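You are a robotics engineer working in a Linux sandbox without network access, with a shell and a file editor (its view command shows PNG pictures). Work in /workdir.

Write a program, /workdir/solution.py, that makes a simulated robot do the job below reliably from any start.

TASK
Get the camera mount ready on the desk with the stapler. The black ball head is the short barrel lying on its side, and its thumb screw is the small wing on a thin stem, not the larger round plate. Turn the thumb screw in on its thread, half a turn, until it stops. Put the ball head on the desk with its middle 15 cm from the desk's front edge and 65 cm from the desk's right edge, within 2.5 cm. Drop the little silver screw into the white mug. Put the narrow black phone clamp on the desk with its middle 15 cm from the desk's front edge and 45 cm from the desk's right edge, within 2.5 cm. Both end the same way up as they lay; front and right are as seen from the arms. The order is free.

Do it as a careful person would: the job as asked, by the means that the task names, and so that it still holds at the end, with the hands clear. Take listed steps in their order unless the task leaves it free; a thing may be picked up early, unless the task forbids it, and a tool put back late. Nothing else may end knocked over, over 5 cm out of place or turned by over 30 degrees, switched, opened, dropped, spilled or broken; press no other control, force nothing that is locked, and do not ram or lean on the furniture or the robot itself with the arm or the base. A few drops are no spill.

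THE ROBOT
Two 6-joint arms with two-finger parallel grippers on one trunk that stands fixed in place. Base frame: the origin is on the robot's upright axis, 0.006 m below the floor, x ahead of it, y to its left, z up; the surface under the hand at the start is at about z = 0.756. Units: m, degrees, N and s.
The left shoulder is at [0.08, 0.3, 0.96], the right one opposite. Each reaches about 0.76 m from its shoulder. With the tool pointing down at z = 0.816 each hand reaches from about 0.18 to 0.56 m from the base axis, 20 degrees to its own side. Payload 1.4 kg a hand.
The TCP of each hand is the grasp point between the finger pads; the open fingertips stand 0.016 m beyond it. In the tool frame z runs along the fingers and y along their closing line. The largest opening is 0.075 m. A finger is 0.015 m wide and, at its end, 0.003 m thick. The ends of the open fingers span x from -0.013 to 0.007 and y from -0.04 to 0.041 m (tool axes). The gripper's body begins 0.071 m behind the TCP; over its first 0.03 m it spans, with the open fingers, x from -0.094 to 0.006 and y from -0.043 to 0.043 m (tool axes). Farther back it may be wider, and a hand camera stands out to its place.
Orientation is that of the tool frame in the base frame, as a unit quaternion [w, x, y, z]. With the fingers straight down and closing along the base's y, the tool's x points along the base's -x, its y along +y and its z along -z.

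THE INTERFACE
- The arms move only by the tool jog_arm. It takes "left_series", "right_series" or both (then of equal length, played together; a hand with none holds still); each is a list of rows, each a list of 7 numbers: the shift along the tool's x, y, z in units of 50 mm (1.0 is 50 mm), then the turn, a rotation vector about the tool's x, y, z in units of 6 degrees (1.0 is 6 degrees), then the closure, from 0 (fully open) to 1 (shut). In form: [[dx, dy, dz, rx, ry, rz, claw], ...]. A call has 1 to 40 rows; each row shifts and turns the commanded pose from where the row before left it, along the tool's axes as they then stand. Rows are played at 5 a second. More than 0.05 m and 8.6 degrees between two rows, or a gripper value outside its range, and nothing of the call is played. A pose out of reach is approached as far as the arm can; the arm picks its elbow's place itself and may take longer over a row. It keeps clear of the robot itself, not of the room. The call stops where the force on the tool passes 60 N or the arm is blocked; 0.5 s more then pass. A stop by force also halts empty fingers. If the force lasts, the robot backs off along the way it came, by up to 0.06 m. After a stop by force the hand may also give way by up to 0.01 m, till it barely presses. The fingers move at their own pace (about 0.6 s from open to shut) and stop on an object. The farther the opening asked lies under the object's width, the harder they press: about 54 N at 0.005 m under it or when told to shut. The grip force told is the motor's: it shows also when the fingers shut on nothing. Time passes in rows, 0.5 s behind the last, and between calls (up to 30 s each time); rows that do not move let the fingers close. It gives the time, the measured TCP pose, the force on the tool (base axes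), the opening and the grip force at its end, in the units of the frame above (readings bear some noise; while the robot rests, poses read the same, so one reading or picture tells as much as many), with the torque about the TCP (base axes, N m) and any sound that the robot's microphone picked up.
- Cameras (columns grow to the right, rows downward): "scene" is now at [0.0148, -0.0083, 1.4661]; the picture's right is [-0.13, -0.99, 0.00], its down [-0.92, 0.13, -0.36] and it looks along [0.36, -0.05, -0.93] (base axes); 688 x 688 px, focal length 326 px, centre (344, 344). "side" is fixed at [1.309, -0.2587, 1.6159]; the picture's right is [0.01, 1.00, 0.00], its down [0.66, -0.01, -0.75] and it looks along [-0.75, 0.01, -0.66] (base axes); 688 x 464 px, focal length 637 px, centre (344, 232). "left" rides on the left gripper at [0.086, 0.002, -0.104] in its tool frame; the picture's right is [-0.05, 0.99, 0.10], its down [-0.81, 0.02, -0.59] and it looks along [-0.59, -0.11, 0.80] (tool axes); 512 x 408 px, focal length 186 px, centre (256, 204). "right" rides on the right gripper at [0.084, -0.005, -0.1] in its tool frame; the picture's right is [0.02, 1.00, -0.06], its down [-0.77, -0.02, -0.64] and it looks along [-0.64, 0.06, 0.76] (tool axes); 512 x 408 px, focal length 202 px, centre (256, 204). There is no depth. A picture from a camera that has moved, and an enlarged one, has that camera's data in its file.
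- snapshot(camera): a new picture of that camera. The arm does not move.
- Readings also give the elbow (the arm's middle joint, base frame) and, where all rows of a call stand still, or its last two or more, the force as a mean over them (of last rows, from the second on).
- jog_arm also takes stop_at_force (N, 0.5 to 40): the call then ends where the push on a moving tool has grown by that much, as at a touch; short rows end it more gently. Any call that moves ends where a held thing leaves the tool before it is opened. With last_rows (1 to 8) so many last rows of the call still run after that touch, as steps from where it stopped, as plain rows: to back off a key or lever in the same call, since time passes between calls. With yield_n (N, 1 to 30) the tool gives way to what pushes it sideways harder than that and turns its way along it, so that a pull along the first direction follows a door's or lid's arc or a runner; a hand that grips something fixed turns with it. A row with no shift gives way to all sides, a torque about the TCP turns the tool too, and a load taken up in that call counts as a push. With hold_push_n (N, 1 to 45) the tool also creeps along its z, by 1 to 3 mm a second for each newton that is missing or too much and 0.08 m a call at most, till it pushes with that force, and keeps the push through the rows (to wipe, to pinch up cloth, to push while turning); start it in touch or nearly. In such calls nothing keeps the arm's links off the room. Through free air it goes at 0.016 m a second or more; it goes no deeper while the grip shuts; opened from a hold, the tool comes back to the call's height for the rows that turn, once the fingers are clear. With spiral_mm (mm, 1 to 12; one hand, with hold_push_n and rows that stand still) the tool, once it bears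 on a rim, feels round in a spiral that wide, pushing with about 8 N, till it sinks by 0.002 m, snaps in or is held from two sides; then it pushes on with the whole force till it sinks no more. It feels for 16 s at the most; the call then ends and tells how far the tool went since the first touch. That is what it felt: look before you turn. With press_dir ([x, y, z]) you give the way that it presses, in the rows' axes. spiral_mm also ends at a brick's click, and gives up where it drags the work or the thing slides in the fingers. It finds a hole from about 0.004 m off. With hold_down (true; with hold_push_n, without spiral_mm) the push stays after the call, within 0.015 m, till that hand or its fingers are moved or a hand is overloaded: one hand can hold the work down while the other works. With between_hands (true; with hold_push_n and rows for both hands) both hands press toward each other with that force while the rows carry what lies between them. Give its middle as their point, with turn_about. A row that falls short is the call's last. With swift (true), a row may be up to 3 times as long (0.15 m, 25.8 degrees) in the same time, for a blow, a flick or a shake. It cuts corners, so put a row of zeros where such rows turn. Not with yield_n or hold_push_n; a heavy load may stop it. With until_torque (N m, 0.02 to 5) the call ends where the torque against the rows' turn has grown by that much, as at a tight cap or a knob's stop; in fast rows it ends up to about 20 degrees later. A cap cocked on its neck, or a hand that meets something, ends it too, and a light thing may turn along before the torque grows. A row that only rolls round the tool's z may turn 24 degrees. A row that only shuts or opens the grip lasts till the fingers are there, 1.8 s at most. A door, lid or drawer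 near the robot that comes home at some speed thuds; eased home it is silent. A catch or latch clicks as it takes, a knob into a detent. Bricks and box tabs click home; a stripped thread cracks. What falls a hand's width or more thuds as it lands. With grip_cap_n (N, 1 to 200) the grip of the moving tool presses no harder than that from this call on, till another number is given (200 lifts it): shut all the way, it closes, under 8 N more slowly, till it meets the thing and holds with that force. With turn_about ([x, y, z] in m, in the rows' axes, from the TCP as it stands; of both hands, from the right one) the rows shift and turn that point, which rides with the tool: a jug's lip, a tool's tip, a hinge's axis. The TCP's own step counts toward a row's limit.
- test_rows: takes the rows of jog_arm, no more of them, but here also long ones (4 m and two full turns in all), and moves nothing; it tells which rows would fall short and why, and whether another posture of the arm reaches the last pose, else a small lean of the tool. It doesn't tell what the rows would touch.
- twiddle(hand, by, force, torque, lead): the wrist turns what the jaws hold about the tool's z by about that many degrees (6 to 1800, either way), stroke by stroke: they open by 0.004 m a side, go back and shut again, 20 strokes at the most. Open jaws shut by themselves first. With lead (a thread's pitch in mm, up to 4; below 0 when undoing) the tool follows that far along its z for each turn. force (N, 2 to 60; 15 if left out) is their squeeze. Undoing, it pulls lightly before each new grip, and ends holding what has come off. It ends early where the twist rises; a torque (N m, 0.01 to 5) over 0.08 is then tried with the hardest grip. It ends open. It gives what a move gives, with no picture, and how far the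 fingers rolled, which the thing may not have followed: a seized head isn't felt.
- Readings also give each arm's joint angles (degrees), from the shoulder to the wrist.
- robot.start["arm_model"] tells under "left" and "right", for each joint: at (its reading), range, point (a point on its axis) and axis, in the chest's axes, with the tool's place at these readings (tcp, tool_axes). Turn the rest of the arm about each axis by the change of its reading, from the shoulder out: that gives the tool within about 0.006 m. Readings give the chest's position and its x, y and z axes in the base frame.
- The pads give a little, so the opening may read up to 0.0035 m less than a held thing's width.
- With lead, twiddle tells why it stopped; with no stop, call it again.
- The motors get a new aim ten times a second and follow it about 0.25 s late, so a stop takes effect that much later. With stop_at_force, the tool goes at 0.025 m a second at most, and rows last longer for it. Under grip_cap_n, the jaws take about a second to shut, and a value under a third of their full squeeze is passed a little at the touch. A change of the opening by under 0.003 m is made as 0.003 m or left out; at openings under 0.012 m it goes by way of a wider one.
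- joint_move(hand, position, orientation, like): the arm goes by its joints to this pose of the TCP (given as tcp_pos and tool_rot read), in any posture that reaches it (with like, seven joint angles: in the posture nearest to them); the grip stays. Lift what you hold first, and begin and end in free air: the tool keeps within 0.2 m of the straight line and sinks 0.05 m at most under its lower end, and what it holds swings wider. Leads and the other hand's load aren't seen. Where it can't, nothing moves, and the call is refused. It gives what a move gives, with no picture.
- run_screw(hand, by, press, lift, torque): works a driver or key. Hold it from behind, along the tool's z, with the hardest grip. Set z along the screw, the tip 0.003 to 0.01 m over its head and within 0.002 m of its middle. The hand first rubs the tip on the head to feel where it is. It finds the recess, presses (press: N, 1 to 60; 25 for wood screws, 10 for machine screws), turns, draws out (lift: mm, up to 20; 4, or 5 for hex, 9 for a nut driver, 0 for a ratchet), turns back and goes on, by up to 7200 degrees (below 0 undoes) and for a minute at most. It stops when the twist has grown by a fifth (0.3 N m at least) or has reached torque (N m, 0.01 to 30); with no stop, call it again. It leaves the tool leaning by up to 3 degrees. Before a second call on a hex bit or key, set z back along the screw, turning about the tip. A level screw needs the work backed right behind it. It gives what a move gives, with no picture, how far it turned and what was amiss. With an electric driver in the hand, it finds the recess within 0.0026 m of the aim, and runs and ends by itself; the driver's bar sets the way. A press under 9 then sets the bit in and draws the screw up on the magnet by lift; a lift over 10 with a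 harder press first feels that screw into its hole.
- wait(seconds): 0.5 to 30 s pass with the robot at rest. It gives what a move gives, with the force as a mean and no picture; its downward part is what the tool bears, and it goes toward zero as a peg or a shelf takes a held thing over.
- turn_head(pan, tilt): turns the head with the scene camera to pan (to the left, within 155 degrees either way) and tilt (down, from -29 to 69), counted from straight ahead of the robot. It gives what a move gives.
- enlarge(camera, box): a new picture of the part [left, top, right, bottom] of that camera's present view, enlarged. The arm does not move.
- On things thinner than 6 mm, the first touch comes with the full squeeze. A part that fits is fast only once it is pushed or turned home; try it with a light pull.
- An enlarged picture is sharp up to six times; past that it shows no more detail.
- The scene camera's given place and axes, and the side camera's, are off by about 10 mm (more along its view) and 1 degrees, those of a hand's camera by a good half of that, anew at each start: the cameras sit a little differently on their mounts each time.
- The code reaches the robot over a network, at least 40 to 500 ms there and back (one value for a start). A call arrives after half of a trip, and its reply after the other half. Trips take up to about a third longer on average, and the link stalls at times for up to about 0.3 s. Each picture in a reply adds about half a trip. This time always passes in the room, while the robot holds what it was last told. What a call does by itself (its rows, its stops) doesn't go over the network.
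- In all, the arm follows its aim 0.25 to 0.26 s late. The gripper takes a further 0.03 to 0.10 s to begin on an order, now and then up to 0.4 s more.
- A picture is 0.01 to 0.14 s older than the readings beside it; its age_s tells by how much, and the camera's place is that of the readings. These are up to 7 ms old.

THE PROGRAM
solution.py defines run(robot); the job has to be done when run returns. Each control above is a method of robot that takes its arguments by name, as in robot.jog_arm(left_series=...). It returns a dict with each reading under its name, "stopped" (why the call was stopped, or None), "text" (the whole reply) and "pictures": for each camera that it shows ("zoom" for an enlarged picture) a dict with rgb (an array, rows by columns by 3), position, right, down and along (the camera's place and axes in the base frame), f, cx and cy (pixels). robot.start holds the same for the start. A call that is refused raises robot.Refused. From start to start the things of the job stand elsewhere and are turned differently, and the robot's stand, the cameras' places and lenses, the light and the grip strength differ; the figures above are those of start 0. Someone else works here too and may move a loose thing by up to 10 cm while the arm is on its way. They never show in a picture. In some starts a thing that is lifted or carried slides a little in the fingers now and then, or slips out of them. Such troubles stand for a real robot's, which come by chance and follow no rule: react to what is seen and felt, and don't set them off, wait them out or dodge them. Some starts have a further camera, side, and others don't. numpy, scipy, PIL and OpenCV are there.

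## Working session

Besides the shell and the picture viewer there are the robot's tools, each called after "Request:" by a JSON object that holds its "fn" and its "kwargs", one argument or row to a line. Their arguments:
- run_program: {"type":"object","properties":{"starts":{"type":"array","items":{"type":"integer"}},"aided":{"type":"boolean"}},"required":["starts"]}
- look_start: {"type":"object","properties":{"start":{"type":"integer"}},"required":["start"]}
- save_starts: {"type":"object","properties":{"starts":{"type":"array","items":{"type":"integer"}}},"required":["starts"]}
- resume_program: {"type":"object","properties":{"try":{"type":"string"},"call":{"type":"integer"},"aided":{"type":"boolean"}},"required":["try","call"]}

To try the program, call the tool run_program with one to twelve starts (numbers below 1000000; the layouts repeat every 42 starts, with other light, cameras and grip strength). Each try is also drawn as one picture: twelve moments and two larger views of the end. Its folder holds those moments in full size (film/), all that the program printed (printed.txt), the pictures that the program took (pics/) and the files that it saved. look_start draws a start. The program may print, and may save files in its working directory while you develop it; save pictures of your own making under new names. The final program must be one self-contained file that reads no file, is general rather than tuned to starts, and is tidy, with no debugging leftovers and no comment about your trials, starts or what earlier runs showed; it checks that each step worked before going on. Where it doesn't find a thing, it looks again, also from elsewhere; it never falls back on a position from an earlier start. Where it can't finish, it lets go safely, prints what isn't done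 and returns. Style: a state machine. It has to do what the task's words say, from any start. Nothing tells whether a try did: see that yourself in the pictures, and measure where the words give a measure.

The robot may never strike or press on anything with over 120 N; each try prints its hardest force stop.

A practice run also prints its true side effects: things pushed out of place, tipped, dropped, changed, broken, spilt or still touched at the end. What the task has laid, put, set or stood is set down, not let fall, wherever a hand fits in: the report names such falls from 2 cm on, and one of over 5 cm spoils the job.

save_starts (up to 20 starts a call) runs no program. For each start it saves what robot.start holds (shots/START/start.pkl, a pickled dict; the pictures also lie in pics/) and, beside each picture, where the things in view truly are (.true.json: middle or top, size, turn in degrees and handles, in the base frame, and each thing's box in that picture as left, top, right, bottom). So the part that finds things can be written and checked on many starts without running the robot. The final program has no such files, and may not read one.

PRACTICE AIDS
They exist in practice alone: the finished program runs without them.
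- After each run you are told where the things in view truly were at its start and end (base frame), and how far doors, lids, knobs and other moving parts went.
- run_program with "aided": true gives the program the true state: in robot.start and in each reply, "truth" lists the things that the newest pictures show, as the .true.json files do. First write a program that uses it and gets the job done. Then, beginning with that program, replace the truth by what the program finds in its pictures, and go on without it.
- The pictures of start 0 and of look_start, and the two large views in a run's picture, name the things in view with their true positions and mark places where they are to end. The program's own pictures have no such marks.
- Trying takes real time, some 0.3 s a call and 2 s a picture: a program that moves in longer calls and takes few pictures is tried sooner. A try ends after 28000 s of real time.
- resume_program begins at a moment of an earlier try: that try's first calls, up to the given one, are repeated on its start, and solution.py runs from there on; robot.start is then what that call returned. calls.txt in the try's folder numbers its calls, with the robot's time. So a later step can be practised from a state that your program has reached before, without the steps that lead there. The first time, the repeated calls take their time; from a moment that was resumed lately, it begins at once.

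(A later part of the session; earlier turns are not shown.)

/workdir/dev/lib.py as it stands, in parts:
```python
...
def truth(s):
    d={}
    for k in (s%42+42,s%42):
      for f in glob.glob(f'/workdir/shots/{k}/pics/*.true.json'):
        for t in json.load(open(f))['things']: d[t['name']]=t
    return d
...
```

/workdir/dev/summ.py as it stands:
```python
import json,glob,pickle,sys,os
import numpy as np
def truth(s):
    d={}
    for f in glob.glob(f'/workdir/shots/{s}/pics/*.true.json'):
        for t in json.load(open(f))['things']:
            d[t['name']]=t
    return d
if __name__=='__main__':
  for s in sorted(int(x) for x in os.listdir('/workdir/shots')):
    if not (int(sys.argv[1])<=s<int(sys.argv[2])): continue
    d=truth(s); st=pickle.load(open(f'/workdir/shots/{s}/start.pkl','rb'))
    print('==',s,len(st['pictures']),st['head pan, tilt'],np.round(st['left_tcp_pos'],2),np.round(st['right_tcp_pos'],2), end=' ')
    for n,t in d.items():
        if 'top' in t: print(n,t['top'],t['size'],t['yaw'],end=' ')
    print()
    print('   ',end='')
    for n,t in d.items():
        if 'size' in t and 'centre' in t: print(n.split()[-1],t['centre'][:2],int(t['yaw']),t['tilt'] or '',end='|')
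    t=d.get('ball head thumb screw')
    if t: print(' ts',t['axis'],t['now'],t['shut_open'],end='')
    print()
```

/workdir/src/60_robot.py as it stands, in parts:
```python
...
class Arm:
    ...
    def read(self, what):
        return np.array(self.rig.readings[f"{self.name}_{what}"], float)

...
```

View /tmp/m.png

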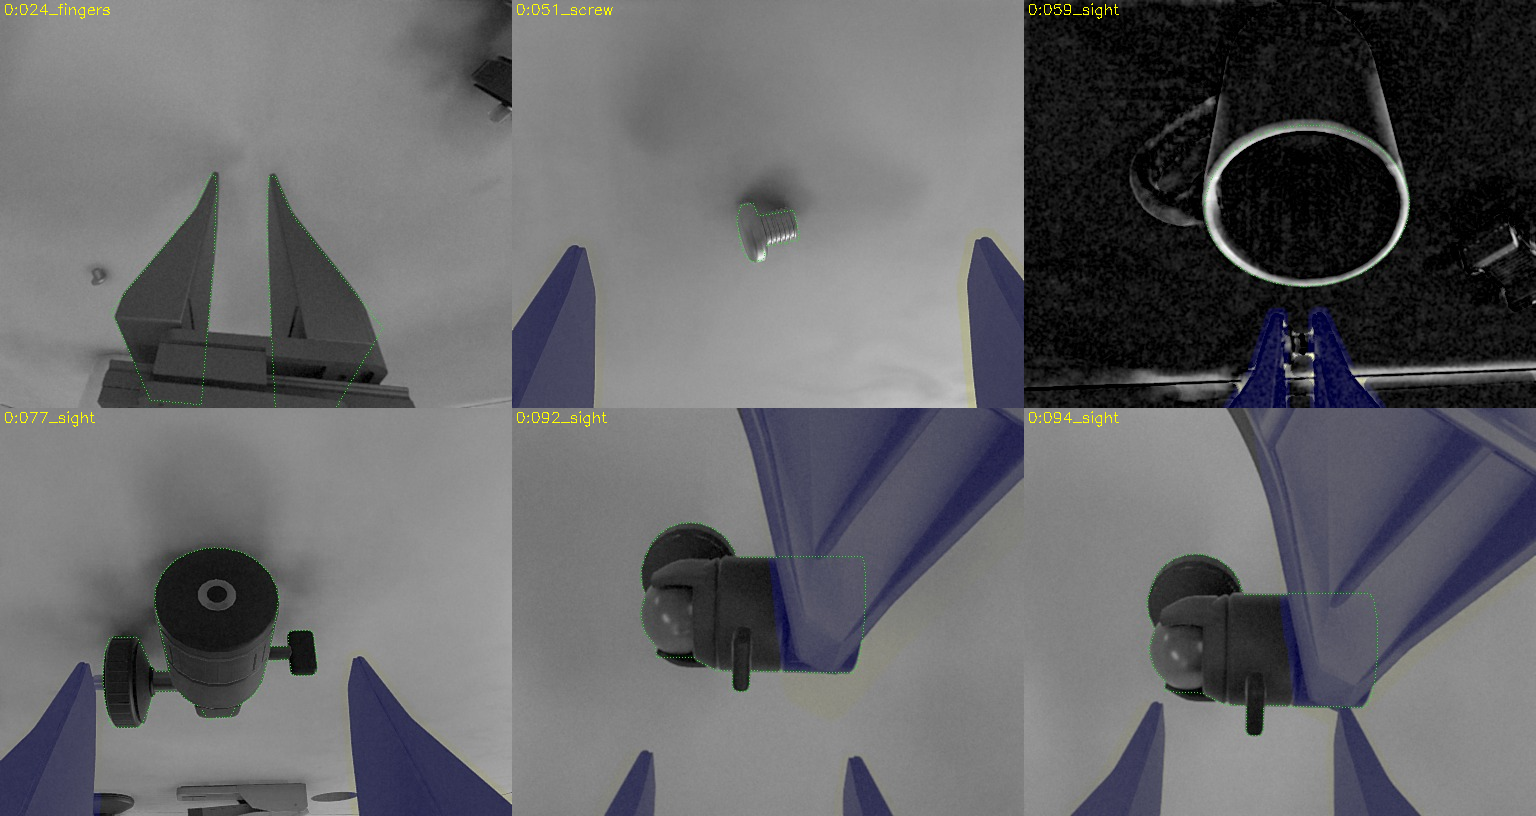

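```bash
cd /workdir && python dev/summ.py 0 42 | cut -c1-200; python - <<'E'
exec(open('dev/lib.py').read())
S=set()
for s in range(60):
    d={}
    for f in glob.glob(f'/workdir/shots/{s}/pics/*.true.json'):
        for t in json.load(open(f))['things']: d[t['name']]=t
    for n,t in d.items():
        if 'now' in t: S.add((n,round(t['now'],3)))
        elif 'clamp' in n or 'ball' in n or 'screw' in n: S.add((n,t.get('tilt')))
print(sorted(S,key=str)); print(list(truth(0)))
E
```

```text
== 0 4 [-7.7, 68.8] [0.4  0.3  0.88] [ 0.39 -0.3   0.88] front right desk [0.449, -0.069, 0.756] [1.16, 0.56] -90.0 
   head [0.367, 0.11] -73 |screw [0.351, -0.174] 146 11|mug [0.467, -0.337] -85 |clamp [0.59, -0.169] 137 |stapler [0.637, 0.215] -76 |stand [0.702, 0.099] -87 | ts [0.29, -0.96, 0.0] 0.0 [0.0, 180.0]
== 1 4 [10.5, 53.3] [0.31 0.3  1.03] [ 0.24 -0.13  1.03] front right desk [0.469, -0.132, 0.748] [1.16, 0.56] -93.0 
   head [0.607, 0.064] -101 |screw [0.392, -0.244] 161 11|mug [0.585, -0.299] -100 |clamp [0.892, -0.299] -99 | ts [-0.18, -0.98, 0.0] 0.0 [0.0, 180.0]
== 2 4 [15.1, 61.9] [0.26 0.46 1.02] [ 0.26 -0.09  1.03] front right desk [0.454, -0.085, 0.746] [1.16, 0.56] -89.0 
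   head [0.458, 0.128] -89 |screw [0.397, -0.037] -10 11|mug [0.547, -0.023] -67 |clamp [0.693, -0.259] -108 |
== 3 4 [17.5, 59.7] [0.31 0.3  1.03] [ 0.27 -0.19  1.03] front right desk [0.448, -0.11, 0.752] [1.16, 0.56] -87.0 
   head [0.488, 0.03] -96 |screw [0.24, -0.104] -87 11|mug [0.409, -0.16] 91 |clamp [0.547, -0.232] 28 |stapler [0.515, 0.19] -60 | ts [-0.1, -0.99, 0.0] 0.0 [0.0, 180.0]
== 4 4 [19.3, 63.7] [0.31 0.3  1.03] [ 0.25 -0.12  1.03] front right desk [0.45, -0.082, 0.746] [1.16, 0.56] -85.0 
   head [0.263, 0.034] -73 |screw [0.254, -0.046] 28 11|mug [0.536, -0.066] 86 |clamp [0.693, -0.199] -34 |stapler [0.562, 0.244] -88 | ts [0.3, -0.95, 0.0] 0.0 [0.0, 180.0]
== 5 4 [14.1, 51.5] [0.39 0.3  0.89] [ 0.4  -0.3   0.88] front right desk [0.498, -0.096, 0.755] [1.16, 0.56] -86.0 
   head [0.603, 0.043] -92 |mug [0.771, -0.278] -164 |clamp [0.954, -0.204] -87 | ts [-0.03, -1.0, 0.0] 0.0 [0.0, 180.0]
== 6 4 [2.0, 57.6] [0.4  0.3  0.88] [ 0.4  -0.3   0.88] front right desk [0.489, -0.155, 0.754] [1.16, 0.56] -96.0 
   head [0.506, -0.034] -79 |screw [0.277, -0.253] -178 11|mug [0.639, -0.336] 71 |clamp [0.624, -0.469] 26 |stapler [0.659, 0.006] -65 | ts [0.19, -0.98, 0.0] 0.0 [0.0, 180.0]
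== 7 4 [-2.1, 65.3] [0.28 0.18 1.03] [ 0.25 -0.11  1.03] front right desk [0.511, -0.037, 0.751] [1.16, 0.56] -97.0 
   head [0.334, 0.115] -104 |screw [0.239, 0.009] 148 11|mug [0.443, -0.098] 7 |clamp [0.627, -0.114] 15 | ts [-0.24, -0.97, 0.0] 0.0 [0.0, 180.0]
== 8 4 [8.7, 56.2] [0.39 0.3  0.89] [ 0.4  -0.3   0.89] front right desk [0.437, -0.168, 0.758] [1.16, 0.56] -95.0 
   head [0.64, 0.004] -78 |screw [0.375, -0.215] -111 11|mug [0.586, -0.281] 34 |clamp [0.849, -0.336] -99 | ts [0.2, -0.98, 0.0] 0.0 [0.0, 180.0]
== 9 4 [12.5, 63.6] [0.31 0.3  1.03] [ 0.29 -0.16  1.03] front right desk [0.484, -0.113, 0.74] [1.16, 0.56] -90.0 
   head [0.595, -0.025] -93 |mug [0.646, -0.222] 72 |clamp [0.918, -0.255] -86 | ts [-0.05, -1.0, 0.0] 0.0 [0.0, 180.0]
== 10 4 [11.5, 43.9] [0.25 0.09 1.03] [ 0.29 -0.17  1.03] front right desk [0.523, -0.113, 0.745] [1.16, 0.56] -94.0 
   head [0.676, -0.005] -98 |mug [0.752, -0.289] 171 |clamp [0.944, -0.289] -95 | ts [-0.13, -0.99, 0.0] 0.0 [0.0, 180.0]
== 11 4 [6.3, 46.4] [0.31 0.3  1.03] [ 0.28 -0.19  1.03] front right desk [0.533, -0.124, 0.742] [1.16, 0.56] -93.0 
   head [0.647, -0.078] -98 |mug [0.592, -0.344] -115 |clamp [0.743, -0.189] 7 | ts [-0.14, -0.99, 0.0] 0.0 [0.0, 180.0]
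== 12 4 [-16.2, 46.8] [0.4  0.3  0.88] [ 0.4  -0.3   0.88] front right desk [0.5, 0.096, 0.753] [1.16, 0.56] -89.0 
   head [0.475, 0.132] -103 |screw [0.488, -0.164] 104 11|mug [0.613, -0.217] 49 |clamp [0.75, -0.311] -73 |stapler [0.669, 0.254] -60 |stand [0.773, 0.172] -83 |
== 13 4 [-6.4, 63.2] [0.31 0.3  1.03] [ 0.32 -0.23  1.03] front right desk [0.469, -0.047, 0.742] [1.16, 0.56] -89.0 
   head [0.564, 0.01] -95 |screw [0.374, -0.135] -90 11|mug [0.499, -0.265] 72 |clamp [0.71, -0.32] -55 | ts [-0.08, -1.0, 0.0] 0.0 [0.0, 180.0]
== 14 4 [-8.3, 62.9] [0.25 0.1  1.03] [ 0.3  -0.15  1.03] front right desk [0.5, -0.08, 0.743] [1.16, 0.56] -93.0 
   head [0.587, 0.086] -101 |mug [0.496, -0.178] 26 |clamp [0.751, -0.297] -5 | ts [-0.2, -0.98, 0.0] 0.0 [0.0, 180.0]
== 15 4 [6.7, 65.7] [0.31 0.3  1.03] [ 0.29 -0.26  1.03] front right desk [0.457, -0.122, 0.745] [1.16, 0.56] -95.0 
   head [0.481, -0.144] -90 |screw [0.331, -0.158] -101 11|mug [0.518, -0.306] 2 |clamp [0.632, -0.331] 141 | ts [-0.01, -1.0, 0.0] 0.0 [0.0, 180.0]
== 16 4 [19.0, 68.8] [0.4  0.3  0.89] [ 0.4  -0.3   0.88] front right desk [0.454, -0.101, 0.743] [1.16, 0.56] -91.0 
   head [0.427, 0.009] -95 |mug [0.479, -0.137] 105 |clamp [0.619, -0.187] 130 |stapler [0.606, 0.092] -119 |stand [0.723, 0.037] -79 | ts [-0.09, -1.0, 0.0] 0.0 [0.0, 180.0]
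== 17 4 [8.5, 50.3] [0.31 0.3  1.03] [ 0.27 -0.19  1.03] front right desk [0.503, -0.102, 0.74] [1.16, 0.56] -90.0 
   head [0.387, 0.049] -97 |mug [0.545, -0.104] -91 |clamp [0.661, -0.21] 104 |stapler [0.598, 0.167] -77 | ts [-0.13, -0.99, 0.0] 0.0 [0.0, 180.0]
== 18 4 [16.8, 60.2] [0.31 0.3  1.03] [ 0.29 -0.16  1.03] front right desk [0.519, -0.021, 0.741] [1.16, 0.56] -85.0 
   head [0.4, -0.022] -85 |screw [0.246, -0.093] 84 11|mug [0.543, -0.228] -25 |clamp [0.564, -0.067] 94 | ts [0.09, -1.0, 0.0] 0.0 [0.0, 180.0]
== 19 4 [-4.6, 67.0] [0.4  0.3  0.89] [ 0.4  -0.3   0.88] front right desk [0.462, -0.042, 0.747] [1.16, 0.56] -87.0 
   head [0.417, -0.059] -90 |screw [0.344, -0.094] 126 11|mug [0.48, -0.21] -108 |clamp [0.624, -0.255] 107 |stapler [0.662, 0.227] -19 |stand [0.721, 0.118] -80 | ts [0.01, -1.0, 0.0] 0.0 [0.0, 180.0
== 20 4 [14.2, 61.4] [0.4  0.3  0.89] [ 0.39 -0.3   0.88] front right desk [0.493, -0.077, 0.76] [1.16, 0.56] -89.0 
   head [0.513, -0.084] -96 |screw [0.417, -0.054] -169 11|mug [0.562, -0.2] -24 |clamp [0.742, -0.226] -52 |stapler [0.588, 0.253] -128 |stand [0.703, 0.131] -82 | ts [-0.11, -0.99, 0.0] 0.0 [0.0, 18
== 21 4 [11.1, 62.1] [0.4 0.3 0.9] [ 0.4  -0.3   0.88] front right desk [0.443, -0.15, 0.752] [1.16, 0.56] -96.0 
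   head [0.439, -0.006] -90 |mug [0.418, -0.225] -65 |clamp [0.706, -0.246] -177 |stapler [0.665, 0.136] -112 | ts [0.01, -1.0, 0.0] 0.0 [0.0, 180.0]
== 22 4 [13.3, 49.3] [0.4  0.3  0.89] [ 0.4  -0.3   0.89] front right desk [0.506, -0.109, 0.76] [1.16, 0.56] -92.0 
   head [0.546, 0.076] -104 |screw [0.46, -0.178] -174 11|mug [0.621, -0.154] -147 |clamp [0.755, -0.238] -163 |stapler [0.663, 0.243] -93 |stand [0.778, 0.125] -86 | ts [-0.25, -0.97, 0.0] 0.0 [0.0, 
== 23 4 [4.1, 55.4] [0.4  0.3  0.88] [ 0.4  -0.3   0.88] front right desk [0.494, -0.156, 0.748] [1.16, 0.56] -91.0 
   head [0.453, 0.011] -78 |screw [0.294, -0.21] -143 11|mug [0.567, -0.285] -50 |clamp [0.728, -0.391] -35 |stapler [0.657, 0.176] -65 |stand [0.697, 0.053] -80 | ts [0.21, -0.98, 0.0] 0.0 [0.0, 180.
== 24 4 [17.5, 66.0] [0.31 0.3  1.03] [ 0.32 -0.23  1.03] front right desk [0.47, -0.076, 0.742] [1.16, 0.56] -87.0 
   head [0.369, -0.09] -97 |screw [0.338, -0.198] 20 11|mug [0.499, -0.143] 17 |clamp [0.697, -0.174] 28 |stapler [0.544, 0.239] -85 | ts [-0.12, -0.99, 0.0] 0.0 [0.0, 180.0]
== 25 4 [-1.6, 66.6] [0.31 0.3  1.03] [ 0.27 -0.28  1.03] front right desk [0.509, -0.172, 0.753] [1.16, 0.56] -93.0 
   head [0.567, -0.114] -83 |screw [0.344, -0.287] -130 11|mug [0.487, -0.414] 175 |clamp [0.697, -0.268] 111 |
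== 26 4 [3.8, 49.8] [0.31 0.3  1.03] [ 0.29 -0.26  1.03] front right desk [0.502, -0.116, 0.745] [1.16, 0.56] -94.0 
   head [0.476, 0.009] -78 |screw [0.319, -0.281] 176 11|mug [0.499, -0.278] 121 |clamp [0.676, -0.503] -126 | ts [0.21, -0.98, 0.0] 0.0 [0.0, 180.0]
== 27 4 [-1.6, 67.9] [0.31 0.3  1.03] [ 0.23 -0.14  1.03] front right desk [0.474, -0.02, 0.753] [1.16, 0.56] -84.0 
   head [0.391, 0.058] -94 |screw [0.259, -0.332] -180 11|mug [0.549, -0.296] 63 |clamp [0.757, -0.324] -161 | ts [-0.06, -1.0, 0.0] 0.0 [0.0, 180.0]
== 28 4 [-12.9, 62.7] [0.31 0.3  1.03] [ 0.28 -0.28  1.03] front right desk [0.476, -0.116, 0.745] [1.16, 0.56] -96.0 
   head [0.435, -0.092] -94 |mug [0.547, -0.234] -8 |clamp [0.548, -0.429] 124 | ts [-0.07, -1.0, 0.0] 0.0 [0.0, 180.0]
== 29 4 [-0.1, 65.8] [0.4  0.3  0.89] [ 0.4  -0.3   0.88] front right desk [0.454, -0.122, 0.759] [1.16, 0.56] -88.0 
   head [0.462, -0.071] -71 |mug [0.43, -0.389] 84 |clamp [0.572, -0.32] -7 |stapler [0.619, 0.076] -107 |stand [0.71, 0.012] -76 | ts [0.33, -0.94, 0.0] 0.0 [0.0, 180.0]
== 30 4 [-12.2, 61.9] [0.31 0.3  1.03] [ 0.24 -0.31  1.03] front right desk [0.436, -0.1, 0.741] [1.16, 0.56] -94.0 
   head [0.414, -0.186] -90 |screw [0.324, -0.137] -149 11|mug [0.525, -0.397] 125 |clamp [0.651, -0.457] 66 | ts [0.0, -1.0, 0.0] 0.0 [0.0, 180.0]
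== 31 4 [-8.8, 60.4] [0.39 0.3  0.89] [ 0.4  -0.3   0.88] front right desk [0.498, -0.078, 0.753] [1.16, 0.56] -92.0 
   head [0.508, -0.072] -77 |mug [0.465, -0.19] -79 |clamp [0.654, -0.389] 80 |stapler [0.74, 0.124] -29 | ts [0.23, -0.97, 0.0] 0.0 [0.0, 180.0]
== 32 4 [9.1, 60.9] [0.31 0.3  1.03] [ 0.3  -0.26  1.03] front right desk [0.509, -0.136, 0.744] [1.16, 0.56] -97.0 
   head [0.588, -0.047] -98 |screw [0.248, -0.247] -146 11|mug [0.609, -0.277] -148 |clamp [0.717, -0.274] -165 | ts [-0.13, -0.99, 0.0] 0.0 [0.0, 180.0]
== 33 4 [-1.9, 68.8] [0.4 0.3 0.9] [ 0.4  -0.3   0.88] front right desk [0.446, -0.152, 0.752] [1.16, 0.56] -91.0 
   head [0.351, -0.014] -99 |screw [0.262, -0.331] 131 11|mug [0.408, -0.423] -126 |clamp [0.688, -0.336] -123 |stapler [0.617, 0.039] -125 | ts [-0.15, -0.99, 0.0] 0.0 [0.0, 180.0]
== 34 4 [-1.6, 58.3] [0.28 0.19 1.03] [ 0.39 -0.3   0.88] front right desk [0.491, -0.029, 0.743] [1.16, 0.56] -87.0 
   head [0.589, 0.19] -106 |screw [0.467, -0.107] -83 11|mug [0.673, -0.051] -88 |clamp [0.929, -0.14] -86 | ts [-0.28, -0.96, 0.0] 0.0 [0.0, 180.0]
== 35 4 [-10.4, 57.5] [0.31 0.3  1.03] [ 0.23 -0.14  1.03] front right desk [0.444, -0.103, 0.743] [1.16, 0.56] -95.0 
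   head [0.492, 0.017] -95 |mug [0.563, -0.35] -44 |clamp [0.589, -0.225] -135 | ts [-0.08, -1.0, 0.0] 0.0 [0.0, 180.0]
== 36 4 [48.0, 53.2] [0.39 0.3  0.89] [ 0.4  -0.3   0.88] front right desk [0.387, 0.236, 0.749] [1.16, 0.56] -48.0 
   head [0.331, 0.365] -64 |screw [0.358, 0.004] 131 11|mug [0.514, 0.078] 54 |clamp [0.649, 0.203] -172 |stapler [0.321, 0.516] -38 |stand [0.42, 0.532] -35 | ts [0.44, -0.9, 0.0] 0.0 [0.0, 180.0]
== 37 4 [12.5, 68.8] [0.4  0.3  0.89] [ 0.4  -0.3   0.88] front right desk [0.447, -0.109, 0.751] [1.16, 0.56] -91.0 
   head [0.306, 0.053] -102 |screw [0.291, -0.332] -119 11|mug [0.406, -0.074] 62 |clamp [0.592, -0.207] -119 |stapler [0.634, 0.197] -56 |stand [0.665, 0.083] -85 |
== 38 4 [-5.3, 53.1] [0.4  0.3  0.88] [ 0.4  -0.3   0.88] front right desk [0.506, -0.049, 0.757] [1.16, 0.56] -90.0 
   head [0.551, 0.032] -104 |screw [0.365, -0.064] 76 11|mug [0.575, -0.156] -46 |clamp [0.717, -0.221] -170 |stapler [0.607, 0.211] -37 |stand [0.714, 0.153] -81 | ts [-0.24, -0.97, 0.0] 0.0 [0.0, 18
== 39 4 [13.9, 63.3] [0.31 0.3  1.03] [ 0.23 -0.14  1.03] front right desk [0.47, -0.084, 0.742] [1.16, 0.56] -90.0 
   head [0.281, 0.054] -85 |mug [0.476, -0.151] -168 |clamp [0.634, -0.211] 75 |stapler [0.568, 0.13] -123 | ts [0.08, -1.0, 0.0] 0.0 [0.0, 180.0]
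== 40 4 [17.1, 68.8] [0.4  0.3  0.89] [ 0.4  -0.3   0.88] front right desk [0.533, -0.072, 0.753] [1.16, 0.56] -91.0 
   head [0.477, 0.113] -108 |screw [0.355, -0.214] -136 11|mug [0.543, -0.083] 45 |clamp [0.665, -0.249] -34 |stapler [0.634, 0.172] -107 |stand [0.749, 0.13] -77 | ts [-0.3, -0.95, 0.0] 0.0 [0.0, 180
== 41 4 [-11.5, 64.0] [0.39 0.3  0.89] [ 0.4  -0.3   0.88] front right desk [0.495, -0.11, 0.755] [1.16, 0.56] -97.0 
   head [0.596, -0.053] -109 |screw [0.335, -0.195] 166 11|mug [0.652, -0.188] 99 |clamp [0.573, -0.443] 145 |stapler [0.763, 0.116] -63 | ts [-0.33, -0.94, 0.0] 0.0 [0.0, 180.0]
[('ball head camera plate', -0.0), ('ball head thumb screw', 0.0), ('camera ball head', 0), ('clamp jaw', -0.0), ('furniture screw', 11), ('phone clamp', 0), ('phone stand cradle', 0.0), ('staple magazine', -0.0), ('stapler arm', 0.0)]
['camera ball head', 'ball head thumb screw', 'front right desk', 'furniture screw', 'mug', 'phone clamp', 'clamp jaw', 'ball head camera plate', 'stapler arm', 'staple magazine', 'stapler', 'phone stand cradle', 'phone stand']
```

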